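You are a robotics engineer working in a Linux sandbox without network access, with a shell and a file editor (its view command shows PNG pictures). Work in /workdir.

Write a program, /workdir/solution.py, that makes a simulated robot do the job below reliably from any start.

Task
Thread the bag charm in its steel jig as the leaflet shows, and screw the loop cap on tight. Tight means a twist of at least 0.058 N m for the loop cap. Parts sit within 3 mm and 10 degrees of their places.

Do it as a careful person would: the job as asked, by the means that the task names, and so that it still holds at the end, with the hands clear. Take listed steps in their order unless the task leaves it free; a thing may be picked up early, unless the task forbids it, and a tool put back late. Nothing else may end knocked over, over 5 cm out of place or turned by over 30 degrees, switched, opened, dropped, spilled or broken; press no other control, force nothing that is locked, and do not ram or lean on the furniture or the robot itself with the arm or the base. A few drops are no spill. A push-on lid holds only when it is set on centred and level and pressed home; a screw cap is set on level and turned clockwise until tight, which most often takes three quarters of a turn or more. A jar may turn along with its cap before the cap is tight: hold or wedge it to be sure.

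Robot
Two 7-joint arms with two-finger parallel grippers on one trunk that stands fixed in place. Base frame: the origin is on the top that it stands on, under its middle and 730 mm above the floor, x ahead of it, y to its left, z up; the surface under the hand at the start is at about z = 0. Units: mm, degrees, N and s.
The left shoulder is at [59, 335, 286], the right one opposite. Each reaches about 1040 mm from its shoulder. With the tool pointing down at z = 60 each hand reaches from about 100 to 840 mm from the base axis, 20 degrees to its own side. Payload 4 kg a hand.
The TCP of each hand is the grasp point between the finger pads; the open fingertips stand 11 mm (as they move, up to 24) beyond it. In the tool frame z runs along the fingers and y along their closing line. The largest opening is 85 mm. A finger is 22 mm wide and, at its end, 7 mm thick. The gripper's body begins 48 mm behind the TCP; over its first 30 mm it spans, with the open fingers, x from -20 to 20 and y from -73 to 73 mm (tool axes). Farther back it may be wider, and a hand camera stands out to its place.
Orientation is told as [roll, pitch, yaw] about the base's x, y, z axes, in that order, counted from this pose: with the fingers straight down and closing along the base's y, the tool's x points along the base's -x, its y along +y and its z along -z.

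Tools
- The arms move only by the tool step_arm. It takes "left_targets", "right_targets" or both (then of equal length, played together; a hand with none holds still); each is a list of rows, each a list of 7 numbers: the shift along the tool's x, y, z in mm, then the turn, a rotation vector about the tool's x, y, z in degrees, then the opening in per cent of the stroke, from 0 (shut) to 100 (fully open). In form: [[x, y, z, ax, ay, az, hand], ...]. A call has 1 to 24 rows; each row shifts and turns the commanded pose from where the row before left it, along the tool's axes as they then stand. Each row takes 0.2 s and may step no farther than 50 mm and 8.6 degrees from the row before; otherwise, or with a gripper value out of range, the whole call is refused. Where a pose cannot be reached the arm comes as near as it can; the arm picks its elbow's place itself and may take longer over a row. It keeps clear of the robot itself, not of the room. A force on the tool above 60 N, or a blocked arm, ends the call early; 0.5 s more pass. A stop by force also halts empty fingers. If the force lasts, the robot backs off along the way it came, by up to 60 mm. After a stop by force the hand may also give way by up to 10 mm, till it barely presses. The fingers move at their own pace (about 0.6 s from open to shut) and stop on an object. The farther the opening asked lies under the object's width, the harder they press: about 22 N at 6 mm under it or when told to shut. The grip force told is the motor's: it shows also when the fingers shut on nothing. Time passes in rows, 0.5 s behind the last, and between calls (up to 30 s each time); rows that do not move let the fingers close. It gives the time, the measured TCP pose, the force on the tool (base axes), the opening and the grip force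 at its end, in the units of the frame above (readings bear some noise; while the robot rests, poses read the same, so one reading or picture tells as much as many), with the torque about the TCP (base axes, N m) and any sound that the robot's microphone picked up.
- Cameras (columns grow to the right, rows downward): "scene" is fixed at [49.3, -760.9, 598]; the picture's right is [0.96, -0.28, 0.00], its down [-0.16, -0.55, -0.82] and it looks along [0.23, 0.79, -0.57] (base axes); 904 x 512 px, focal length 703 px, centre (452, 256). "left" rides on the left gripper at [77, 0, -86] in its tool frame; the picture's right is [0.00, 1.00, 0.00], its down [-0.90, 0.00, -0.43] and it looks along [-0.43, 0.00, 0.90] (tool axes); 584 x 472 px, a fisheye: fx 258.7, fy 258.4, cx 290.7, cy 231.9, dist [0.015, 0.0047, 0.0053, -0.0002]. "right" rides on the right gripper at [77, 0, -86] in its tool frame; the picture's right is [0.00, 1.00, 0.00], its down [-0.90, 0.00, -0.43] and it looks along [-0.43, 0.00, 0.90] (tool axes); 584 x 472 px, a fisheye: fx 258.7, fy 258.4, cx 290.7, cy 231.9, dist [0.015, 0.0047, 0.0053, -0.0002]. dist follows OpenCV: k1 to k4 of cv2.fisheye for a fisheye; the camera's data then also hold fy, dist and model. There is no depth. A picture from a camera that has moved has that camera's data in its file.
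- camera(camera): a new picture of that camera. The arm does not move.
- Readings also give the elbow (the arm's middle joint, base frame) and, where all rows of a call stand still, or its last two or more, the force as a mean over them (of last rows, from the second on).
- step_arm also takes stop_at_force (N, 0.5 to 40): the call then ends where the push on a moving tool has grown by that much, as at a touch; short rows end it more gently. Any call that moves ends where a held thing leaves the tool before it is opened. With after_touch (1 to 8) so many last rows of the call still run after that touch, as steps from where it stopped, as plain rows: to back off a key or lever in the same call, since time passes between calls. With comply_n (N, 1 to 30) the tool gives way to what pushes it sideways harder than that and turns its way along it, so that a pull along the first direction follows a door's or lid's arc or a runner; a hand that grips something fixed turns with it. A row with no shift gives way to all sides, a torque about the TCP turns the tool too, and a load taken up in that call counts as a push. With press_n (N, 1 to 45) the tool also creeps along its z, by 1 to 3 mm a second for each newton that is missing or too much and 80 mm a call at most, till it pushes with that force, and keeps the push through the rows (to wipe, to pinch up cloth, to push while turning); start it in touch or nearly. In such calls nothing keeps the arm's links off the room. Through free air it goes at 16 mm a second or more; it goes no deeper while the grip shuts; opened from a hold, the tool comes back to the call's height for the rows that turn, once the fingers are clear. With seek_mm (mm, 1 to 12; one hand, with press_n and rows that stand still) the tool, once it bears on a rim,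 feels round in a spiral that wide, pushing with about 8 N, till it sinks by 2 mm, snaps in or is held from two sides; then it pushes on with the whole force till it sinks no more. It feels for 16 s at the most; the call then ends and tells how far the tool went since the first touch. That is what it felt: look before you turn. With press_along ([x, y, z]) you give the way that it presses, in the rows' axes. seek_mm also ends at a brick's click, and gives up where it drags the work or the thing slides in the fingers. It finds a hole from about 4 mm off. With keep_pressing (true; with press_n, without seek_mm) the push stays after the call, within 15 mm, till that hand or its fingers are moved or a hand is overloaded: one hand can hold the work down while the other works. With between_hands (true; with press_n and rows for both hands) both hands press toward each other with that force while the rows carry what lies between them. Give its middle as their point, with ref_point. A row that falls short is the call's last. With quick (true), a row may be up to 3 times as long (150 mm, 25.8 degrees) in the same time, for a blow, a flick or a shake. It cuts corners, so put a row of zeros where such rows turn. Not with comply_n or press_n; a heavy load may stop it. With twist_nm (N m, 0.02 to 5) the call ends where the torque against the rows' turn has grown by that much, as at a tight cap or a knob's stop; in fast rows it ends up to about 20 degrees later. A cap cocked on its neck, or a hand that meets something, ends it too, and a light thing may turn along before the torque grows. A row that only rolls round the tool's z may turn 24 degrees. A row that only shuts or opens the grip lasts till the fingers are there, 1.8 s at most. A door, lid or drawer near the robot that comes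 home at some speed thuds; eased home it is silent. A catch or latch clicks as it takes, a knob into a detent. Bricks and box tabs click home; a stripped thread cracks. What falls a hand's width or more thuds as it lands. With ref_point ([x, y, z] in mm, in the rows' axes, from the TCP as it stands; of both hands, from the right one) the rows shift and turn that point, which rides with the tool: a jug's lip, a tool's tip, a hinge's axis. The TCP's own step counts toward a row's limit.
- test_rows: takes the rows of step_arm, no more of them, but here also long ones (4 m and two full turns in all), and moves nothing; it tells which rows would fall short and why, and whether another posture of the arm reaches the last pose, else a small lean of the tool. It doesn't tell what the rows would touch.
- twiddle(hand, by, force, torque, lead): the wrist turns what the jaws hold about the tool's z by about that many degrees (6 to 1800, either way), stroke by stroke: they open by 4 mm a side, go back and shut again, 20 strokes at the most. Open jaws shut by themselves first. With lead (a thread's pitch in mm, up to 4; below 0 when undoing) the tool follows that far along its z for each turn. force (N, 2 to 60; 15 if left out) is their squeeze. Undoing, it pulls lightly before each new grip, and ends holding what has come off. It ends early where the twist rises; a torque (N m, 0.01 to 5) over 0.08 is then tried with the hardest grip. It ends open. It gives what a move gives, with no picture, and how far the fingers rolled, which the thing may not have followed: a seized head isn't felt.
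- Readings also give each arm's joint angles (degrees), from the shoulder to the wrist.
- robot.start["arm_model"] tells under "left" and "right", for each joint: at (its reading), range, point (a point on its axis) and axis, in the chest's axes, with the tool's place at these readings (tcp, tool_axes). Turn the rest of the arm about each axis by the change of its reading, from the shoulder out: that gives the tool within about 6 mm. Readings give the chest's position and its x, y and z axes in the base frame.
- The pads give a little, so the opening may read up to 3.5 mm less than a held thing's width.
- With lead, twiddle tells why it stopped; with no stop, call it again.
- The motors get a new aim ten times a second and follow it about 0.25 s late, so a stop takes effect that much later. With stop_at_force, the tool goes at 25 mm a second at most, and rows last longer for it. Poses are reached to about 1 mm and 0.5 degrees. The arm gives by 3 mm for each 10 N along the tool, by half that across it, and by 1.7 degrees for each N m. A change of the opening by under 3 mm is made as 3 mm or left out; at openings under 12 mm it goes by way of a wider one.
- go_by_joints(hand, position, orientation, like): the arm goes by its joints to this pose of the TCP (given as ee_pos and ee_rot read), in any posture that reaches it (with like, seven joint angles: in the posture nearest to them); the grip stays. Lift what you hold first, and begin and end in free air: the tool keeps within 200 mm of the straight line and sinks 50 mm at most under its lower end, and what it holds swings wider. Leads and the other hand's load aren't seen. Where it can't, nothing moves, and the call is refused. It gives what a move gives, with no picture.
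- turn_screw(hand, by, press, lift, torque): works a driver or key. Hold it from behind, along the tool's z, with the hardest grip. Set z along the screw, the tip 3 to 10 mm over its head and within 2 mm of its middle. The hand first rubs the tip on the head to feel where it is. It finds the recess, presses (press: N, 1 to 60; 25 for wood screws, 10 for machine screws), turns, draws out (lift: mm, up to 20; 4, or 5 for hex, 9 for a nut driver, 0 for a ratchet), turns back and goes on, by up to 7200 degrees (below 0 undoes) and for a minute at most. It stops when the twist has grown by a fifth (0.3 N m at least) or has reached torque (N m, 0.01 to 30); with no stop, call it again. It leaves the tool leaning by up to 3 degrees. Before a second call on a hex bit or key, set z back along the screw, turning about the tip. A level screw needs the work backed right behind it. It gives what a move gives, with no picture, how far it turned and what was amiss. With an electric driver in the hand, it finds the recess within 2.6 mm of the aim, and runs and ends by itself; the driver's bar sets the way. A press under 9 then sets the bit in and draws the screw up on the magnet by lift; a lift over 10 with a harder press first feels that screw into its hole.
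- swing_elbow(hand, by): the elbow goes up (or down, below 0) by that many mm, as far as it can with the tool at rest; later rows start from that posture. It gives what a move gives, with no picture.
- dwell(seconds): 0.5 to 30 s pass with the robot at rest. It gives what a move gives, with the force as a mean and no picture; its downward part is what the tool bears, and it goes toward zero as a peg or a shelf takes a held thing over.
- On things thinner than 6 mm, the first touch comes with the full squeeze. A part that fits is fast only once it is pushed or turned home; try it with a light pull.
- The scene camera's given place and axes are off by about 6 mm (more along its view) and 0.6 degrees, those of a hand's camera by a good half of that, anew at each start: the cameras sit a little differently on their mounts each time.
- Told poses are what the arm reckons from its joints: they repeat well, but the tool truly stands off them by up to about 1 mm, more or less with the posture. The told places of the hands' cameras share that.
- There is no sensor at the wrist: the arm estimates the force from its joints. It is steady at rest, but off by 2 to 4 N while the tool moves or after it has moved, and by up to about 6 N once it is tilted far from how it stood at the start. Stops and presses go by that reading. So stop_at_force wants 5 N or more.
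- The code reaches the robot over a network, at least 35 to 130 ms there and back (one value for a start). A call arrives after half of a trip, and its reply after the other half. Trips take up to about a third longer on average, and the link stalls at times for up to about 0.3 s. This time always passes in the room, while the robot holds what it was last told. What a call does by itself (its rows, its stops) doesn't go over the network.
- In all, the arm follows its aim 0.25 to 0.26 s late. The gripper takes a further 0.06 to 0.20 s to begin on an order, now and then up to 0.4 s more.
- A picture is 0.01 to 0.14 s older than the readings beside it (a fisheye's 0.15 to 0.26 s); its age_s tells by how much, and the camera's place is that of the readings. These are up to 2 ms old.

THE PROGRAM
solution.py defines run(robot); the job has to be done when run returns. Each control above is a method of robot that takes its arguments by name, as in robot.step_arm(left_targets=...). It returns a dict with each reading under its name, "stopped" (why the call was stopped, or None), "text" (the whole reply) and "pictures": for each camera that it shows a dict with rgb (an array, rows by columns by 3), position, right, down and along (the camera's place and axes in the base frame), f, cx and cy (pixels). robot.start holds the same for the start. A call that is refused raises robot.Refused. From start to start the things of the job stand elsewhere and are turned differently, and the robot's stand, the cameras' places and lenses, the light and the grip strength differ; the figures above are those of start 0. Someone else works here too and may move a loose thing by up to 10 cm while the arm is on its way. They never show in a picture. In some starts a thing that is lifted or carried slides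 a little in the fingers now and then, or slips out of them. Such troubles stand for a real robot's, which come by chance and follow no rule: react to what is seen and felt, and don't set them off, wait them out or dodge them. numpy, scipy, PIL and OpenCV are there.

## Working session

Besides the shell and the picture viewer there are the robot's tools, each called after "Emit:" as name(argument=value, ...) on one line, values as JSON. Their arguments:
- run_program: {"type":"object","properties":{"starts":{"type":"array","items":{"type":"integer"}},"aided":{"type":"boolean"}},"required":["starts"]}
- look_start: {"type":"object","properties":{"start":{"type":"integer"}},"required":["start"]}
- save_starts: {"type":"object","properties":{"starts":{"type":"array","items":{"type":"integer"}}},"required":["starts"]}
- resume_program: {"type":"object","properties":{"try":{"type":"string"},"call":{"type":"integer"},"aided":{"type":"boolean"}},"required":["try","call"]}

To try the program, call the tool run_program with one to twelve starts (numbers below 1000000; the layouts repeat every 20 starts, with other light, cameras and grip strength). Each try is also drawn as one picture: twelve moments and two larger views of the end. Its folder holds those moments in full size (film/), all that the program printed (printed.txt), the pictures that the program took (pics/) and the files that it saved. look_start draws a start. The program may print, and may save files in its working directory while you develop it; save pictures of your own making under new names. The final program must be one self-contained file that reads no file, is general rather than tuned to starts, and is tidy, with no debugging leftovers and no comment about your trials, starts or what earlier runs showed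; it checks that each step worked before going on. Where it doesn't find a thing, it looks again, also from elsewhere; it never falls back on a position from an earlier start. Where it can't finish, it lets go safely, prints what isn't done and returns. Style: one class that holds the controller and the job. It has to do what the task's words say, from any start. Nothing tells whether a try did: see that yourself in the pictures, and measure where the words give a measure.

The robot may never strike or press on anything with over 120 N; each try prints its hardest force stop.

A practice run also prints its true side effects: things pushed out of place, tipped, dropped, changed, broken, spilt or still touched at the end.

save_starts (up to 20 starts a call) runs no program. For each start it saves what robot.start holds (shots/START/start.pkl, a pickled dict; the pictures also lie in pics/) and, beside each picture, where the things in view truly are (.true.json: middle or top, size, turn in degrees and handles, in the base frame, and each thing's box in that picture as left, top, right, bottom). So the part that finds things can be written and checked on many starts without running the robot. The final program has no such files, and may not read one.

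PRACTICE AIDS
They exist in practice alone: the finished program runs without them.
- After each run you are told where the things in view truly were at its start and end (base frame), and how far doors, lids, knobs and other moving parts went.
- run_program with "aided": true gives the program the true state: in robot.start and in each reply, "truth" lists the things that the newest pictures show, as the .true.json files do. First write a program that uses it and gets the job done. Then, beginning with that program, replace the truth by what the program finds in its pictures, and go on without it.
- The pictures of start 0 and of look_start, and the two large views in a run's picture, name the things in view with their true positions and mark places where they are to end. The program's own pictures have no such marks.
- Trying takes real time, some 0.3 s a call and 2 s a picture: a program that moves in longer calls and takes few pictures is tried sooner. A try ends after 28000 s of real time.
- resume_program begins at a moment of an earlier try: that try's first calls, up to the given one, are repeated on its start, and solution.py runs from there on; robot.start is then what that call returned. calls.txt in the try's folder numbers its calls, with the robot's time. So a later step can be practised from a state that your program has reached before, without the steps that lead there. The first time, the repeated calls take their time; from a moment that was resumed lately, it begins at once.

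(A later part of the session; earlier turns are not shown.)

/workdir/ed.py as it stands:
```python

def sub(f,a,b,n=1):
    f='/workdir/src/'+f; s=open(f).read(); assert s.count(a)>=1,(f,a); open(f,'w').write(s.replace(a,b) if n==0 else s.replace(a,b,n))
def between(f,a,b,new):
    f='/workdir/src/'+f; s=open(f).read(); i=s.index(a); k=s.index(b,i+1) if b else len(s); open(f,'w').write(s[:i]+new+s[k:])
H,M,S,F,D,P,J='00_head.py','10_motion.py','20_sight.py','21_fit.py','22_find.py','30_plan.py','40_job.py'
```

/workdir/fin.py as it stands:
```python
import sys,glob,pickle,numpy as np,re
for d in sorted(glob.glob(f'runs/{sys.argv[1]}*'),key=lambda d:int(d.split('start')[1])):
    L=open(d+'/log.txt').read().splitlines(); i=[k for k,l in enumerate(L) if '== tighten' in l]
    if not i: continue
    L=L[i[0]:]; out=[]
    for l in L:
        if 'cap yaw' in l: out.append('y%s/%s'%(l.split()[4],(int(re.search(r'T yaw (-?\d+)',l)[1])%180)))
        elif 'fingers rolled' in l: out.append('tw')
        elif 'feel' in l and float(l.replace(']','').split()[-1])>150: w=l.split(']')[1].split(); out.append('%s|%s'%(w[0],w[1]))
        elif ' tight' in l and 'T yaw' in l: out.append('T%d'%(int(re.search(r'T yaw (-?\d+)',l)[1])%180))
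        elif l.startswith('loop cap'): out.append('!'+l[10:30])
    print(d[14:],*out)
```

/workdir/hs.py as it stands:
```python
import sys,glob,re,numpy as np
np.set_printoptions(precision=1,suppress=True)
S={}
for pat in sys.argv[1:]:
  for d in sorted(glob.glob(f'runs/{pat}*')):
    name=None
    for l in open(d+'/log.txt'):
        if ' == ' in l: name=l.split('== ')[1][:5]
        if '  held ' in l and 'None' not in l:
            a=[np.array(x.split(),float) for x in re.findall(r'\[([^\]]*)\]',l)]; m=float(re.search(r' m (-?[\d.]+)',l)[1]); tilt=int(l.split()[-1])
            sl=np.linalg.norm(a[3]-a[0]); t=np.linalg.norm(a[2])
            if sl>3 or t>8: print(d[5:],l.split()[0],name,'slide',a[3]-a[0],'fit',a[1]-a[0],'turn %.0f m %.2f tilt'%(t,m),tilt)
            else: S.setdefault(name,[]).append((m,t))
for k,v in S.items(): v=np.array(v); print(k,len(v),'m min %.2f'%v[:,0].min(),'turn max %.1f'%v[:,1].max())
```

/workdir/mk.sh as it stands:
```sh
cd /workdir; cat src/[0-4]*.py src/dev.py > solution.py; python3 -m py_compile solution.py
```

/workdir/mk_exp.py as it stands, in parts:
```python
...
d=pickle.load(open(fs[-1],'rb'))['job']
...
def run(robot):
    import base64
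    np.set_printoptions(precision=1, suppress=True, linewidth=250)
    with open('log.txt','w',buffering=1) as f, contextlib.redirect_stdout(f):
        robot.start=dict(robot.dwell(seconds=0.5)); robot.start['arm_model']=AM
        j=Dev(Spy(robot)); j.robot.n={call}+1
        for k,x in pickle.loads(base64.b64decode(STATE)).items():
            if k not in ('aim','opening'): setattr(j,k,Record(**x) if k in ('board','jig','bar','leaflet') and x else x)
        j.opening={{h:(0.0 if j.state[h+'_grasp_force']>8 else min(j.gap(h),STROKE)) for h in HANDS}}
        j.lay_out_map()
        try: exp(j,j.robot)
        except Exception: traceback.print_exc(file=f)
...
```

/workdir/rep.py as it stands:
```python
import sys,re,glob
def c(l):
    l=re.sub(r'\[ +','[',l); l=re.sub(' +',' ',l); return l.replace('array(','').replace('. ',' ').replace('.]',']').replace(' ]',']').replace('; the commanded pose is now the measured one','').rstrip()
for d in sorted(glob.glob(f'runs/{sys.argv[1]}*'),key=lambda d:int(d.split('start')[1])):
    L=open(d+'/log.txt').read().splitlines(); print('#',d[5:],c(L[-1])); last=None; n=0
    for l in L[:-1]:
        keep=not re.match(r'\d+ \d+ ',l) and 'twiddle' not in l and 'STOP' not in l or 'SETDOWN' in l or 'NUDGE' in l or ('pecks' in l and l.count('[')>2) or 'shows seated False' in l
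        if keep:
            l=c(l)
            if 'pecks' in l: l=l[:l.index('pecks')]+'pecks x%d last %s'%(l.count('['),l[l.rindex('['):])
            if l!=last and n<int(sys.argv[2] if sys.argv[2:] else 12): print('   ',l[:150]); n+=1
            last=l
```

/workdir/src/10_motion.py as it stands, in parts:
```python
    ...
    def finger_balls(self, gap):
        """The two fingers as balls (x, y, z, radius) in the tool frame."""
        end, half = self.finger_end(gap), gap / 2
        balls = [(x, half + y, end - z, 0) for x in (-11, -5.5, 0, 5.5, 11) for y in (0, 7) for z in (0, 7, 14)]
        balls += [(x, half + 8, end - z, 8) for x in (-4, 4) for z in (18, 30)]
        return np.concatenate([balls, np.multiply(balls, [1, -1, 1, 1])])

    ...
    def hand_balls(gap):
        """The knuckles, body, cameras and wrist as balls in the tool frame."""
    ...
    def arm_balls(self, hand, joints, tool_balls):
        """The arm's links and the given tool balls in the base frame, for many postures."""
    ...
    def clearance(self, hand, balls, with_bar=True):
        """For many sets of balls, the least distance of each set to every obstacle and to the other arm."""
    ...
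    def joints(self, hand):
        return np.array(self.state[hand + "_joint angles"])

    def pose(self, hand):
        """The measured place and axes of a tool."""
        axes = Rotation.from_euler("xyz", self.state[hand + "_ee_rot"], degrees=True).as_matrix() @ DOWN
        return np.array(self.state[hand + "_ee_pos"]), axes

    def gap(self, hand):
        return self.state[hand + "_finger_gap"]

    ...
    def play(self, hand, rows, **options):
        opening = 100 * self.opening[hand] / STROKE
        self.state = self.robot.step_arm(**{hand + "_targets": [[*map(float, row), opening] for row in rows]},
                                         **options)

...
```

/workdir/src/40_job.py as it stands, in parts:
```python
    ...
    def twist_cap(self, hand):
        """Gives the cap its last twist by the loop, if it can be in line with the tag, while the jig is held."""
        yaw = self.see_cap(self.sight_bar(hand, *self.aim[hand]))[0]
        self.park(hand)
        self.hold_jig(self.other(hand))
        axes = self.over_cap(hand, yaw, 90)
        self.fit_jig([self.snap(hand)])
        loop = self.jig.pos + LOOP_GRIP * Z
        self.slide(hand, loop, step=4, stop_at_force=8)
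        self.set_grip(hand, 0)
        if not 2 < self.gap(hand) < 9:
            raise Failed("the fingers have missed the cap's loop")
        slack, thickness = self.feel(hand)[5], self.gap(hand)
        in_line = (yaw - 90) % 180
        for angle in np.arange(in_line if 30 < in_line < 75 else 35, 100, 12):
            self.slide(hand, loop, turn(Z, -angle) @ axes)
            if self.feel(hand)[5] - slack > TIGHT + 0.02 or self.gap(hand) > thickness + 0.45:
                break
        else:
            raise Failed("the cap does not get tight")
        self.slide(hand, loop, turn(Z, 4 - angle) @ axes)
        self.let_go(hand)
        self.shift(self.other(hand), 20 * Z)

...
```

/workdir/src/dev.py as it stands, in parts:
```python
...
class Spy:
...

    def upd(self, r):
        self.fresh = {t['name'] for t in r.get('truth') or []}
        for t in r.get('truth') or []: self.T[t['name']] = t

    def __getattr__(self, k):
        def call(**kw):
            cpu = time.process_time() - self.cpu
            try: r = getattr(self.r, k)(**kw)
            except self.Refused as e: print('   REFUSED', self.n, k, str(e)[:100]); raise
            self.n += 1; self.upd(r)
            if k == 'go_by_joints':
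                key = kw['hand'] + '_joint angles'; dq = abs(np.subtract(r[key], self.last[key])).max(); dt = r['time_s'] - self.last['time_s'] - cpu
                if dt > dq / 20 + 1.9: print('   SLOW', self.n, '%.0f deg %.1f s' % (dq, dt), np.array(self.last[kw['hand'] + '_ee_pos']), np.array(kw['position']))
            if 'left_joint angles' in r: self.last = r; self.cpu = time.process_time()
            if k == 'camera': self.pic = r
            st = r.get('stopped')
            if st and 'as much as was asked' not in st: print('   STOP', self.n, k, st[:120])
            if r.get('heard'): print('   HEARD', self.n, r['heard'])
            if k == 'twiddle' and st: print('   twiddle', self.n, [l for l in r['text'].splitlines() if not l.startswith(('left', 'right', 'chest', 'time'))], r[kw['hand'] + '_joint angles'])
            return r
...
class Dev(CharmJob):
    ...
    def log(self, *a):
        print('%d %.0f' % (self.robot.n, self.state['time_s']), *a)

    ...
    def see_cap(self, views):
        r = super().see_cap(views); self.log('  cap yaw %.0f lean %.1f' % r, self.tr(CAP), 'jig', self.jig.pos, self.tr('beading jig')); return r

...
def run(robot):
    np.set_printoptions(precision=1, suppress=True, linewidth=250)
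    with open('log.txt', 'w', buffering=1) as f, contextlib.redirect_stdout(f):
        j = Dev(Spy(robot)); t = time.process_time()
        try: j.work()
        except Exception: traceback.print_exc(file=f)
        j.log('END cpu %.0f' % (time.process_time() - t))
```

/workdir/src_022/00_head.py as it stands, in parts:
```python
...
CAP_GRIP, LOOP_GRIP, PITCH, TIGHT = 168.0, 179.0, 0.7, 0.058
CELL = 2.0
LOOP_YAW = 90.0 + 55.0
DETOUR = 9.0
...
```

Emit:
run_program(starts=[3,8,11,12,13,17], aided=true)

```text
start 3: the program ran to its end; ended at 986 s after 386 calls; force stops 0; side effects: none; picture: runs/024_start3/film.png
truly, at the start (base frame, mm): charm bar middle [428.0, 116.0, 72.0], turned -90.0 degrees; wooden bead middle [173.0, -9.0, 8.0], turned 91.0 degrees; aluminium cube middle [298.0, -209.0, 7.0], turned -114.0 degrees; copper cube middle [107.0, -132.0, 7.0], turned -104.0 degrees; brass cube middle [201.0, 71.0, 7.0], turned 153.0 degrees; pink bead middle [393.0, -193.0, 14.0], turned 89.0 degrees; teal bead middle [270.0, 229.0, 8.0], turned -62.0 degrees; loop cap middle [441.0, 63.0, 16.0], turned -165.0 degrees; white bead middle [356.0, -164.0, 14.0], turned -90.0 degrees; leaflet middle [609.0, 8.0, 133.0], turned -96.0 degrees; purple bead middle [294.0, -104.0, 17.0], turned -90.0 degrees; beading jig middle [336.0, -9.0, 23.0], turned -90.0 degrees; black work board middle [356.0, -9.0, 12.0], turned -90.0 degrees; blue cloth middle [451.0, -468.0, 16.0], its own corners [[498.0, -569.0, 5.0], [446.0, -472.0, 1.0], [360.0, -358.0, 1.0], [518.0, -488.0, 1.0]], 26% lying open
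truly, at the end (base frame, mm): charm bar middle [336.0, -9.0, 84.0], turned -90.0 degrees; wooden bead middle [336.0, -9.0, 65.0], turned 96.0 degrees; aluminium cube middle [336.0, -10.0, 80.0], turned 1.0 degrees; copper cube middle [337.0, -9.0, 94.0], turned -89.0 degrees; brass cube middle [337.0, -10.0, 108.0], turned 1.0 degrees; pink bead middle [337.0, -9.0, 120.0], turned 28.0 degrees; teal bead middle [337.0, -9.0, 132.0], turned 151.0 degrees; loop cap middle [336.0, -9.0, 153.0], turned -42.0 degrees; beading jig middle [336.0, -9.0, 23.0], turned -90.0 degrees; black work board middle [356.0, -9.0, 12.0], turned -90.0 degrees; purple bead middle [294.0, -104.0, 17.0], turned -90.0 degrees; white bead middle [356.0, -164.0, 14.0], turned -90.0 degrees; leaflet middle [609.0, 8.0, 133.0], turned -96.0 degrees

start 8: the program ran to its end; ended at 1042 s after 435 calls; force stops 0; side effects: none; picture: runs/024_start8/film.png
truly, at the start (base frame, mm): charm bar middle [278.0, 166.0, 72.0], turned -90.0 degrees; wooden bead middle [101.0, 51.0, 17.0], turned -49.0 degrees; aluminium cube middle [145.0, 246.0, 7.0], turned 135.0 degrees; copper cube middle [34.0, 92.0, 7.0], turned -156.0 degrees; brass cube middle [161.0, -215.0, 7.0], turned 44.0 degrees; pink bead middle [196.0, 257.0, 5.0], turned -108.0 degrees; teal bead middle [125.0, 159.0, 17.0], turned 103.0 degrees; loop cap middle [64.0, -173.0, 7.0], turned -19.0 degrees; leaflet middle [453.0, 49.0, 133.0], turned -83.0 degrees; black work board middle [206.0, 41.0, 12.0], turned -90.0 degrees; beading jig middle [186.0, 41.0, 23.0], turned -90.0 degrees; white bead middle [206.0, -114.0, 14.0], turned -90.0 degrees; purple bead middle [144.0, -54.0, 17.0], turned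 -90.0 degrees
truly, at the end (base frame, mm): charm bar middle [186.0, 41.0, 84.0], turned -89.0 degrees; wooden bead middle [187.0, 40.0, 65.0], turned -76.0 degrees; aluminium cube middle [186.0, 41.0, 80.0], turned 1.0 degrees; copper cube middle [187.0, 41.0, 94.0], turned 91.0 degrees; brass cube middle [187.0, 41.0, 108.0], turned 1.0 degrees; pink bead middle [187.0, 41.0, 120.0], turned 159.0 degrees; teal bead middle [187.0, 41.0, 132.0], turned 22.0 degrees; loop cap middle [186.0, 41.0, 153.0], turned -45.0 degrees; beading jig middle [186.0, 41.0, 23.0], turned -90.0 degrees; black work board middle [206.0, 41.0, 12.0], turned -90.0 degrees; purple bead middle [144.0, -54.0, 17.0], turned -90.0 degrees; white bead middle [206.0, -114.0, 14.0], turned -90.0 degrees; leaflet middle [453.0, 49.0, 133.0], turned -83.0 degrees

start 11: the program ran to its end; ended at 991 s after 392 calls; force stops 0; side effects: none; picture: runs/024_start11/film.png
truly, at the start (base frame, mm): charm bar middle [378.0, 166.0, 72.0], turned -90.0 degrees; wooden bead middle [365.0, -79.0, 17.0], turned -83.0 degrees; aluminium cube middle [112.0, 171.0, 7.0], turned -143.0 degrees; copper cube middle [275.0, 210.0, 16.0], turned -94.0 degrees; brass cube middle [360.0, 79.0, 16.0], turned 172.0 degrees; pink bead middle [387.0, 33.0, 14.0], turned -140.0 degrees; teal bead middle [362.0, -35.0, 17.0], turned 57.0 degrees; loop cap middle [174.0, 146.0, 7.0], turned -117.0 degrees; leaflet middle [549.0, 33.0, 133.0], turned -85.0 degrees; white bead middle [306.0, -114.0, 14.0], turned -90.0 degrees; beading jig middle [286.0, 41.0, 23.0], turned -90.0 degrees; purple bead middle [244.0, -54.0, 17.0], turned -90.0 degrees; black work board middle [306.0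, 41.0, 12.0], turned -90.0 degrees; blue cloth middle [401.0, -418.0, 16.0], its own corners [[448.0, -519.0, 5.0], [396.0, -422.0, 1.0], [310.0, -308.0, 1.0], [468.0, -438.0, 1.0]], 26% lying open
truly, at the end (base frame, mm): charm bar middle [286.0, 41.0, 84.0], turned -89.0 degrees; wooden bead middle [286.0, 41.0, 65.0], turned 74.0 degrees; aluminium cube middle [286.0, 40.0, 80.0], turned -88.0 degrees; copper cube middle [286.0, 41.0, 94.0], turned -89.0 degrees; brass cube middle [286.0, 41.0, 108.0], turned 91.0 degrees; pink bead middle [286.0, 41.0, 120.0], turned 40.0 degrees; teal bead middle [286.0, 41.0, 132.0], turned 137.0 degrees; loop cap middle [286.0, 41.0, 153.0], turned 140.0 degrees; beading jig middle [286.0, 41.0, 23.0], turned -90.0 degrees; black work board middle [306.0, 41.0, 12.0], turned -90.0 degrees; purple bead middle [244.0, -54.0, 17.0], turned -90.0 degrees; white bead middle [306.0, -114.0, 14.0], turned -90.0 degrees; leaflet middle [549.0, 33.0, 133.0], turned -85.0 degrees

start 12: the program ran to its end; ended at 961 s after 373 calls; force stops 0; side effects: none; picture: runs/024_start12/film.png
truly, at the start (base frame, mm): charm bar middle [328.0, 216.0, 72.0], turned -90.0 degrees; wooden bead middle [221.0, -150.0, 8.0], turned 11.0 degrees; aluminium cube middle [156.0, 116.0, 16.0], turned -170.0 degrees; copper cube middle [223.0, -97.0, 16.0], turned -98.0 degrees; brass cube middle [315.0, 18.0, 16.0], turned -179.0 degrees; pink bead middle [156.0, 215.0, 14.0], turned 16.0 degrees; teal bead middle [216.0, 246.0, 17.0], turned -56.0 degrees; loop cap middle [325.0, -115.0, 7.0], turned 12.0 degrees; leaflet middle [502.0, 134.0, 133.0], turned -96.0 degrees; beading jig middle [236.0, 91.0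, 23.0], turned -90.0 degrees; black work board middle [256.0, 91.0, 12.0], turned -90.0 degrees; white bead middle [256.0, -64.0, 14.0], turned -90.0 degrees; purple bead middle [194.0, -4.0, 17.0], turned -90.0 degrees
truly, at the end (base frame, mm): charm bar middle [236.0, 91.0, 84.0], turned -89.0 degrees; wooden bead middle [236.0, 90.0, 65.0], turned 33.0 degrees; aluminium cube middle [235.0, 91.0, 80.0], turned -89.0 degrees; copper cube middle [236.0, 91.0, 94.0], turned -179.0 degrees; brass cube middle [235.0, 91.0, 108.0], turned 91.0 degrees; pink bead middle [235.0, 91.0, 120.0], turned -175.0 degrees; teal bead middle [235.0, 91.0, 132.0], turned -34.0 degrees; loop cap middle [236.0, 91.0, 153.0], turned 116.0 degrees; beading jig middle [236.0, 91.0, 23.0], turned -90.0 degrees; black work board middle [256.0, 91.0, 12.0], turned -90.0 degrees; purple bead middle [194.0, -4.0, 17.0], turned -90.0 degrees; white bead middle [256.0, -64.0, 14.0], turned -90.0 degrees; leaflet middle [502.0, 134.0, 133.0], turned -96.0 degrees

start 13: the program ran to its end; ended at 1050 s after 426 calls; force stops 0; side effects: none; picture: runs/024_start13/film.png
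truly, at the start (base frame, mm): charm bar middle [378.0, 66.0, 72.0], turned -90.0 degrees; wooden bead middle [362.0, 178.0, 8.0], turned -64.0 degrees; aluminium cube middle [281.0, 149.0, 7.0], turned 35.0 degrees; copper cube middle [170.0, -158.0, 7.0], turned 2.0 degrees; brass cube middle [348.0, -145.0, 16.0], turned 74.0 degrees; pink bead middle [423.0, -243.0, 9.0], turned -68.0 degrees; teal bead middle [344.0, 43.0, 17.0], turned -158.0 degrees; loop cap middle [199.0, 106.0, 16.0], turned -139.0 degrees; leaflet middle [580.0, -75.0, 133.0], turned -90.0 degrees; white bead middle [306.0, -214.0, 14.0], turned -90.0 degrees; black work board middle [306.0, -59.0, 12.0], turned -90.0 degrees; beading jig middle [286.0, -59.0, 23.0], turned -90.0 degrees; purple bead middle [244.0, -154.0, 17.0], turned -90.0 degrees; blue cloth middle [401.0, -519.0, 16.0], its own corners [[448.0, -619.0, 5.0], [396.0, -522.0, 1.0], [310.0, -408.0, 1.0], [468.0, -538.0, 1.0]], 26% lying open
truly, at the end (base frame, mm): charm bar middle [286.0, -58.0, 84.0], turned -89.0 degrees; wooden bead middle [285.0, -59.0, 65.0], turned 91.0 degrees; aluminium cube middle [286.0, -59.0, 80.0], turned 89.0 degrees; copper cube middle [286.0, -59.0, 94.0], turned -88.0 degrees; brass cube middle [286.0, -59.0, 108.0], turned -89.0 degrees; pink bead middle [286.0, -59.0, 120.0], turned 125.0 degrees; teal bead middle [287.0, -59.0, 132.0], turned 13.0 degrees; loop cap middle [286.0, -58.0, 153.0], turned 123.0 degrees; beading jig middle [286.0, -59.0, 23.0], turned -90.0 degrees; black work board middle [306.0, -59.0, 12.0], turned -90.0 degrees; purple bead middle [244.0, -154.0, 17.0], turned -90.0 degrees; white bead middle [306.0, -214.0, 14.0], turned -90.0 degrees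; leaflet middle [580.0, -75.0, 133.0], turned -90.0 degrees

start 17: the program ran to its end; ended at 932 s after 372 calls; force stops 0; side effects: none; picture: runs/024_start17/film.png
truly, at the start (base frame, mm): charm bar middle [378.0, 166.0, 72.0], turned -90.0 degrees; wooden bead middle [158.0, -184.0, 8.0], turned -137.0 degrees; aluminium cube middle [104.0, 146.0, 7.0], turned -85.0 degrees; copper cube middle [351.0, -56.0, 16.0], turned 99.0 degrees; brass cube middle [326.0, -235.0, 7.0], turned 159.0 degrees; pink bead middle [214.0, 28.0, 14.0], turned -141.0 degrees; teal bead middle [107.0, 107.0, 8.0], turned 88.0 degrees; loop cap middle [172.0, 124.0, 7.0], turned 174.0 degrees; leaflet middle [566.0, 27.0, 133.0], turned -91.0 degrees; white bead middle [306.0, -114.0, 14.0], turned -90.0 degrees; purple bead middle [244.0, -54.0, 17.0], turned -90.0 degrees; beading jig middle [286.0, 41.0, 23.0], turned -90.0 degrees; black work board middle [306.0, 41.0, 12.0], turned -90.0 degrees
truly, at the end (base frame, mm): charm bar middle [284.0, 41.0, 84.0], turned -89.0 degrees; wooden bead middle [285.0, 41.0, 65.0], turned 148.0 degrees; aluminium cube middle [285.0, 41.0, 80.0], turned -89.0 degrees; copper cube middle [284.0, 42.0, 94.0], turned 1.0 degrees; brass cube middle [284.0, 42.0, 108.0], turned -180.0 degrees; pink bead middle [283.0, 42.0, 120.0], turned 64.0 degrees; teal bead middle [283.0, 41.0, 132.0], turned -106.0 degrees; loop cap middle [283.0, 41.0, 153.0], turned -35.0 degrees; beading jig middle [286.0, 41.0, 23.0], turned -90.0 degrees; black work board middle [306.0, 41.0, 12.0], turned -90.0 degrees; purple bead middle [244.0, -54.0, 17.0], turned -90.0 degrees; white bead middle [306.0, -114.0, 14.0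], turned -90.0 degrees; leaflet middle [566.0, 27.0, 133.0], turned -91.0 degrees
```

```bash
cd /workdir && python3 rep.py 024 14; python3 fin.py 024; python3 hs.py 024
```

```text
# 024_start3 385 986 END cpu 39
    124 300 SETDOWN ([188., -149., 7]), 'T yaw -115 tilt 90') [0.5 -0 -0.9]
     SLOW 148 98 deg 7.0 s [197.1 -149.3 51.1] [316.9 55.2 210]
     REFUSED 327 go_by_joints it found no way there; nothing moved
    Traceback (most recent call last):
     File "solution.py", line 1599, in run
     try: j.work()
     ~~~~~~^^
     File "solution.py", line 1454, in work
     self.tighten_cap(hand)
     ~~~~~~~~~~~~~~~~^^^^^^
     File "solution.py", line 1592, in tighten_cap
     self.log('== tighten', self.tr(CAP)); super().tighten_cap(hand); self.log('tight', self.tr(CAP))
     ~~~~~~~~~~~~~~~~~~~^^^^^^
     File "solution.py", line 1424, in tighten_cap
# 024_start8 434 1042 END cpu 47
    123 260 NUDGE [144.8 245.9 7] ([145., 269., 7]), 'T yaw 134 tilt 0')
    354 758 SETDOWN ([45., -171., 7]), 'T yaw 90 tilt 90') [0.1 0 -1]
     REFUSED 379 go_by_joints it found no way there; nothing moved
    Traceback (most recent call last):
     File "solution.py", line 1599, in run
     try: j.work()
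     ~~~~~~^^
     File "solution.py", line 1454, in work
     self.tighten_cap(hand)
     ~~~~~~~~~~~~~~~~^^^^^^
     File "solution.py", line 1592, in tighten_cap
     self.log('== tighten', self.tr(CAP)); super().tighten_cap(hand); self.log('tight', self.tr(CAP))
     ~~~~~~~~~~~~~~~~~~~^^^^^^
     File "solution.py", line 1424, in tighten_cap
# 024_start11 392 991 END cpu 42
    315 718 SETDOWN ([144., 153., 7]), 'T yaw 90 tilt 90') [-0 -0.1 -1]
    Traceback (most recent call last):
     File "solution.py", line 1599, in run
     try: j.work()
     ~~~~~~^^
     File "solution.py", line 1454, in work
     self.tighten_cap(hand)
     ~~~~~~~~~~~~~~~~^^^^^^
     File "solution.py", line 1592, in tighten_cap
     self.log('== tighten', self.tr(CAP)); super().tighten_cap(hand); self.log('tight', self.tr(CAP))
     ~~~~~~~~~~~~~~~~~~~^^^^^^
     File "solution.py", line 1424, in tighten_cap
     self.spin_cap(hand)
     ~~~~~~~~~~~~~^^^^^^
# 024_start12 373 961 END cpu 39
    339 759 pecks x4 last [-0.4 -0.5 -5.1]
    Traceback (most recent call last):
     File "solution.py", line 1599, in run
     try: j.work()
     ~~~~~~^^
     File "solution.py", line 1454, in work
     self.tighten_cap(hand)
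     ~~~~~~~~~~~~~~~~^^^^^^
     File "solution.py", line 1592, in tighten_cap
     self.log('== tighten', self.tr(CAP)); super().tighten_cap(hand); self.log('tight', self.tr(CAP))
     ~~~~~~~~~~~~~~~~~~~^^^^^^
     File "solution.py", line 1424, in tighten_cap
     self.spin_cap(hand)
     ~~~~~~~~~~~~~^^^^^^
# 024_start13 425 1050 END cpu 44
    118 302 SETDOWN ([283., 197., 7]), 'T yaw -90 tilt 90') [0 -0 -1]
     SLOW 139 158 deg 10.1 s [291 196.2 51.2] [305 6.4 188.7]
    166 396 pecks x4 last [-1.6 0 -10.5]
     REFUSED 286 go_by_joints it found no way there; nothing moved
    Traceback (most recent call last):
     File "solution.py", line 1599, in run
     try: j.work()
     ~~~~~~^^
     File "solution.py", line 1454, in work
     self.tighten_cap(hand)
     ~~~~~~~~~~~~~~~~^^^^^^
     File "solution.py", line 1592, in tighten_cap
     self.log('== tighten', self.tr(CAP)); super().tighten_cap(hand); self.log('tight', self.tr(CAP))
     ~~~~~~~~~~~~~~~~~~~^^^^^^
# 024_start17 372 932 END cpu 39
     SLOW 315 29 deg 3.4 s [173.1 125.5 210.2] [182.8 -0.2 135]
    Traceback (most recent call last):
     File "solution.py", line 1599, in run
     try: j.work()
     ~~~~~~^^
     File "solution.py", line 1454, in work
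     self.tighten_cap(hand)
     ~~~~~~~~~~~~~~~~^^^^^^
     File "solution.py", line 1592, in tighten_cap
     self.log('== tighten', self.tr(CAP)); super().tighten_cap(hand); self.log('tight', self.tr(CAP))
     ~~~~~~~~~~~~~~~~~~~^^^^^^
     File "solution.py", line 1424, in tighten_cap
     self.spin_cap(hand)
     ~~~~~~~~~~~~~^^^^^^
024_start13 145 alumi slide [ 2.   0.2 -1.4] fit [1.7 0.  1.1] turn 13 m 2.51 tilt 0
charm 6 m min 1.00 turn max 0.4
woode 6 m min 2.06 turn max 6.4
alumi 6 m min 1.74 turn max 3.6
coppe 6 m min 1.94 turn max 2.0
brass 6 m min 2.01 turn max 2.4
pink  6 m min 1.93 turn max 2.1
teal  6 m min 2.32 turn max 7.7
loop  12 m min 2.00 turn max 0.1Traceback (most recent call last):
  File "/workdir/fin.py", line 7, in <module>
    if 'cap yaw' in l: out.append('y%s/%s'%(l.split()[4],(int(re.search(r'T yaw (-?\d+)',l)[1])%180)))
                                                              ~~~~~~~~~~~~~~~~~~~~~~~~~~~~~^^^
TypeError: 'NoneType' object is not subscriptable
```

```bash
cd /workdir && python3 - <<'E'
from ed import *
sub('dev.py',"'  cap yaw %.0f lean %.1f' % r","'  cap yaw %.0f lean %s' % r")
sub('dev.py',"print('   REFUSED', self.n, k, str(e)[:100]); raise","print('   REFUSED', self.n, self.why(kw)); raise")
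sub('dev.py',"np.array(self.last[kw['hand'] + '_ee_pos']), np.array(kw['position']))","'cpu %.1f' % cpu, self.why(kw))")
sub('dev.py',"    def upd(self, r):",'''    def why(self, kw):
        j, h = self.job, kw['hand']; q0 = j.joints(h); g = j.gap(h)
        B = j.arm_balls(h, np.linspace(q0, kw['like'], 60), np.concatenate([j.hand_balls(g), j.finger_balls(g)])); c = j.clearance(h, B)
        return 'stand %.0f column %.0f %.0f other %.0f' % (c[:, :6].min(), *c[:, -3:].min(0)) + ' %s %s %s' % (h, q0.round(), np.round(kw['like']))

    def upd(self, r):''')
sub('dev.py',"j = Dev(Spy(robot)); t =","j = Dev(Spy(robot)); j.robot.job = j; t =")
s=open('mk_exp.py').read().replace("j=Dev(Spy(robot));","j=Dev(Spy(robot)); j.robot.job=j;"); open('mk_exp.py','w').write(s)
s=open('rep.py').read().replace("        if keep:","        if keep and not l.startswith(('  File','    ','The charm')):").replace("print('#',d[5:],c(L[-1]))","print('#',d[5:],c(L[-1]),'OK' if L[-2].startswith('The charm') else 'FAIL')").replace("l[:150]","l[:190]"); open('rep.py','w').write(s)
E
sh mk.sh; grep -h pecks runs/024*/log.txt | python3 sh.py | awk -F'[' 'NF>2'; grep -h -B3 -A3 REFUSED runs/024*/log.txt | python3 sh.py 90 | grep -v -e shows -e '^--'
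```

```text
359 804 pecks [4.2 -2.1 -0.6] [-0.1 -0.5 -5.4]
339 759 pecks [2.4 -3.7 -1.8] [0 -0.2 -0.2] [0.3 1.4 -0] [-0.4 -0.5 -5.1]
166 396 pecks [0.3 -0.3 -1.6] [-0 -0.1 -0] [0.8 -0.6 0.1] [-1.6 0 -10.5]
391 856 pecks [2.4 3.8 -1.8] [1.1 -0.2 -4.9]
337 727 pecks [-4 -1.6 0.5] [-0.1 0 -4.9]
351 786 pecks [-3.7 2.1 -1.2] [-0.2 -0.2 -5.4]
401 856 pecks [-3.8 2.6 -0.2] [-0.3 -0.1 -5.4]
286 647 fit pink bead [279, 283, 286] [423.1 -243 9.9] m 1.65 tilt 43 yaw -116 err [0.1 -1
286 647 plan 4.7 right seat [-7 0 16.5] z [0 0 -1] gap 36.0 0.3s
 REFUSED 286 go_by_joints it found no way there; nothing moved
288 654 plan 4.5 left seat [7 0 16.5] z [0 -0 -1] gap 36.0 0.3s
292 664 hover [423.7 -242.2 9.9] m 1.51 tilt 43 yaw -116 err [0.7 -0.2 0.9] T yaw -67 tilt
304 686 bar tip [1.1 0.7] m 1.54 jig [286.5 -59.6] 0.2 1.53 [286 -59 84] T yaw -90 tilt 0
318 724 plan 4.7 left seat [5.7 0 20.7] z [0.1 -0.5 -0.9] gap 30.0 0.3s
319 729 plan 4.7 left seat [5.7 0 20.7] z [0.1 -0.5 -0.9] gap 30.0 0.3s
323 737 hover [442.2 56.5 16] m 2.44 tilt 88 yaw -164 err [-0.4 -0.7 0.2] T yaw -165 tilt 
 REFUSED 327 go_by_joints it found no way there; nothing moved
337 763 bar tip [-0.1 0.3] m 1.75 jig [336.1 -9.5] -0.0 1.55 [336 -9 84] T yaw -90 tilt 0
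337 763 held [5.5 -0 20.4] -> [5.8 -0 20.5] turn [0 -0 0] m 2.27 true [6.5 -0.2 20.2] T ya
349 779 bar tip [-0.1 0.4] m 1.86 jig [336.1 -9.5] -0.0 1.55 [336 -9 84] T yaw -90 tilt 0
370 800 plan 9.1 right seat [7.1 0 20.1] z [-0.7 0 -0.7] gap 30.0 0.2s
371 808 plan 5.6 left seat [7.1 0 20.1] z [-0.7 0 -0.7] gap 30.0 0.2s
375 814 hover [38.3 -171.1 7] m 1.97 tilt 90 yaw 90 err [-0.7 -0.1 -0] T yaw 90 tilt 90
 REFUSED 379 go_by_joints it found no way there; nothing moved
388 836 bar tip [1.4 1] m 1.87 jig [186 40.6] 0.3 1.57 [186 41 84] T yaw -90 tilt 0
388 836 held [7.4 0 19.9] -> [7.4 0 20] turn [-0 -0 0] m 2.10 true [7 -0.4 20.1] T yaw -37
399 850 bar tip [1.1 1.3] m 1.86 jig [186 40.4] -0.6 1.57 [186 41 84] T yaw -90 tilt 0
```

```bash
cd /workdir && grep feel runs/022_start19/log.txt | tail -5 | cut -c1-12 | head -1; n=$(( $(grep feel runs/022_start19/log.txt | tail -5 | head -1 | cut -d' ' -f1) )); sed -n "$((n-3)),$((n+2))p" runs/022_start19/calls.txt | tr '\n' ';'; python3 mk_exp.py 022_start19 $n <<'E'
def exp(j,robot):
    h='left'; p0,A0=j.pose(h); j.log(p0,j.gap(h))
    def ang(): return -Rotation.from_matrix(j.pose(h)[1]@A0.T).as_rotvec(degrees=True)[2]
    def go(sign,step,n,**k):
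        j.play(h,[[0,0,0,0,0,sign*step]]*n,**k); print('%.1f %s tz %.2f gap %.1f'%(ang(),'STOP' if j.state['stopped'] else '-',j.state[h+'_ft_torque'][2],j.gap(h)),end=' | ')
    go(-1,5,14); print()
    for i in range(12):
        go(1,1.0,24,twist_nm=0.06)
        if ang()>85: break
    print(); go(-1,7,int((ang()+70)/7)); print()
    for i in range(12):
        go(1,2.5,24,twist_nm=0.1)
        if ang()>85: break
E
```

```text
435 1040   f
432 1035.0 s camera;433 1037.2 s step_arm;434 1038.4 s step_arm;435 1040.5 s dwell;436 1043.0 s step_arm;437 1045.1 s dwell;
```

Emit:
resume_program(try="022_start19", call=435)

```text
start 19: the program ran to its end; ended at 1092 s after 27 calls; force stops 0; side effects: charm jig is still touched; charm loop is still touched; picture: runs/025_start19/film.png
truly, at the start (base frame, mm): charm bar middle [378.0, 166.0, 72.0], turned -90.0 degrees; wooden bead middle [170.0, -50.0, 8.0], turned -173.0 degrees; aluminium cube middle [291.0, -83.0, 16.0], turned -91.0 degrees; copper cube middle [440.0, 121.0, 7.0], turned 173.0 degrees; brass cube middle [338.0, -105.0, 16.0], turned 150.0 degrees; pink bead middle [359.0, 328.0, 5.0], turned 18.0 degrees; teal bead middle [211.0, 209.0, 17.0], turned 160.0 degrees; loop cap middle [244.0, 110.0, 16.0], turned 49.0 degrees; leaflet middle [572.0, 59.0, 133.0], turned -88.0 degrees; white bead middle [306.0, -114.0, 14.0], turned -90.0 degrees; purple bead middle [244.0, -54.0, 17.0], turned -90.0 degrees; beading jig middle [286.0, 41.0, 23.0], turned -90.0 degrees; black work board middle [306.0, 41.0, 12.0], turned -90.0 degrees; blue cloth middle [401.0, -418.0, 16.0], its own corners [[448.0, -519.0, 5.0], [396.0, -422.0, 1.0], [310.0, -308.0, 1.0], [468.0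, -438.0, 1.0]], 26% lying open
truly, at the end (base frame, mm): charm bar middle [286.0, 42.0, 84.0], turned -92.0 degrees; wooden bead middle [285.0, 42.0, 65.0], turned -117.0 degrees; aluminium cube middle [285.0, 42.0, 80.0], turned -2.0 degrees; copper cube middle [285.0, 41.0, 94.0], turned 88.0 degrees; brass cube middle [285.0, 41.0, 108.0], turned 87.0 degrees; pink bead middle [285.0, 41.0, 120.0], turned -89.0 degrees; teal bead middle [285.0, 42.0, 132.0], turned 111.0 degrees; loop cap middle [286.0, 41.0, 153.0], turned -85.0 degrees; beading jig middle [286.0, 42.0, 23.0], turned -90.0 degrees; black work board middle [306.0, 41.0, 12.0], turned -90.0 degrees; purple bead middle [244.0, -54.0, 17.0], turned -90.0 degrees; white bead middle [306.0, -114.0, 14.0], turned -90.0 degrees; leaflet middle [572.0, 59.0, 133.0], turned -88.0 degrees; blue cloth middle [401.0, -418.0, 16.0], its own corners [[448.0, -519.0, 5.0], [396.0, -422.0, 1.0], [310.0, -308.0, 1.0], [468.0, -438.0, 1.0]], 26% lying open
```

```bash
cd /workdir && cat runs/025*/log.txt
```

```text
436 1041 [286.4  41.  178.8] 4.0
-70.0 - tz -0.08 gap 4.0 | 
   STOP 438 step_arm stopped in row 8 (left hand): the torque grew by the amount asked; the commanded pose is now the measured one
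-62.9 STOP tz 0.02 gap 4.0 | -39.2 - tz 0.02 gap 4.0 |    STOP 440 step_arm stopped in row 20 (left hand): the torque grew by the amount asked; the commanded pose is now the measured one
-21.1 STOP tz -0.07 gap 4.0 |    STOP 441 step_arm stopped in row 3 (left hand): the torque grew by the amount asked; the commanded pose is now the measured one
-20.1 STOP tz -0.11 gap 4.0 |    STOP 442 step_arm stopped in row 4 (left hand): the torque grew by the amount asked; the commanded pose is now the measured one
-17.9 STOP tz -0.12 gap 4.0 |    STOP 443 step_arm stopped in row 5 (left hand): the torque grew by the amount asked; the commanded pose is now the measured one
-14.8 STOP tz -0.12 gap 4.0 |    STOP 444 step_arm stopped in row 3 (left hand): the torque grew by the amount asked; the commanded pose is now the measured one
-14.0 STOP tz 0.00 gap 4.0 |    STOP 445 step_arm stopped in row 4 (left hand): the torque grew by the amount asked; the commanded pose is now the measured one
-11.2 STOP tz 0.08 gap 4.0 |    STOP 446 step_arm stopped in row 2 (left hand): the torque grew by the amount asked; the commanded pose is now the measured one
-11.0 STOP tz -0.18 gap 4.0 |    STOP 447 step_arm stopped in row 4 (left hand): the torque grew by the amount asked; the commanded pose is now the measured one
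-9.2 STOP tz 0.07 gap 4.0 |    STOP 448 step_arm stopped in row 3 (left hand): the torque grew by the amount asked; the commanded pose is now the measured one
-8.7 STOP tz 0.04 gap 4.0 |    STOP 449 step_arm stopped in row 13 (left hand): the torque grew by the amount asked; the commanded pose is now the measured one
2.2 STOP tz -0.05 gap 4.0 | 
-67.8 - tz -0.13 gap 4.0 | 
   STOP 451 step_arm stopped in row 5 (left hand): the torque grew by the amount asked; the commanded pose is now the measured one
-59.2 STOP tz -0.04 gap 4.0 |    STOP 452 step_arm stopped in row 3 (left hand): the torque grew by the amount asked; the commanded pose is now the measured one
-57.1 STOP tz -0.07 gap 4.0 |    STOP 453 step_arm stopped in row 9 (left hand): the torque grew by the amount asked; the commanded pose is now the measured one
-38.2 STOP tz -0.28 gap 4.0 |    STOP 454 step_arm stopped in row 3 (left hand): the torque grew by the amount asked; the commanded pose is now the measured one
-34.9 STOP tz -0.23 gap 4.0 |    STOP 455 step_arm stopped in row 2 (left hand): the torque grew by the amount asked; the commanded pose is now the measured one
-33.1 STOP tz -0.12 gap 4.0 |    STOP 456 step_arm stopped in row 3 (left hand): the torque grew by the amount asked; the commanded pose is now the measured one
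-31.3 STOP tz 0.01 gap 4.0 |    STOP 457 step_arm stopped in row 8 (left hand): the torque grew by the amount asked; the commanded pose is now the measured one
-12.7 STOP tz -0.01 gap 4.0 |    STOP 458 step_arm stopped in row 12 (left hand): the torque grew by the amount asked; the commanded pose is now the measured one
13.2 STOP tz -0.06 gap 4.0 |    STOP 459 step_arm stopped in row 3 (left hand): the torque grew by the amount asked; the commanded pose is now the measured one
16.2 STOP tz 0.04 gap 4.0 |    STOP 460 step_arm stopped in row 4 (left hand): the torque grew by the amount asked; the commanded pose is now the measured one
20.5 STOP tz -0.06 gap 4.0 |    STOP 461 step_arm stopped in row 3 (left hand): the torque grew by the amount asked; the commanded pose is now the measured one
24.1 STOP tz 0.12 gap 4.0 |    STOP 462 step_arm stopped in row 10 (left hand): the torque grew by the amount asked; the commanded pose is now the measured one
45.2 STOP tz 0.14 gap 4.0 | 
```

```bash
cd /workdir && python3 - <<'E'
from ed import *
sub(H,"LOOP_YAW = 90.0 + 55.0","LOOP_YAW = 90.0 + 65.0")
sub(J,"np.arange(in_line if 30 < in_line < 75 else 35, 100, 12)","np.arange(in_line if 38 < in_line < 80 else 45, 100, 9)")
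sub(J,"> TIGHT + 0.02 or self.gap(hand) > thickness + 0.45","> TIGHT or self.gap(hand) > thickness + 0.35")
sub(J,"in_line = (yaw - 90) % 180","in_line = (yaw - 88) % 180")
E
sh mk.sh; rm -rf runs/019*/pics runs/02[0-5]*/pics
```

```text
(no output)
```

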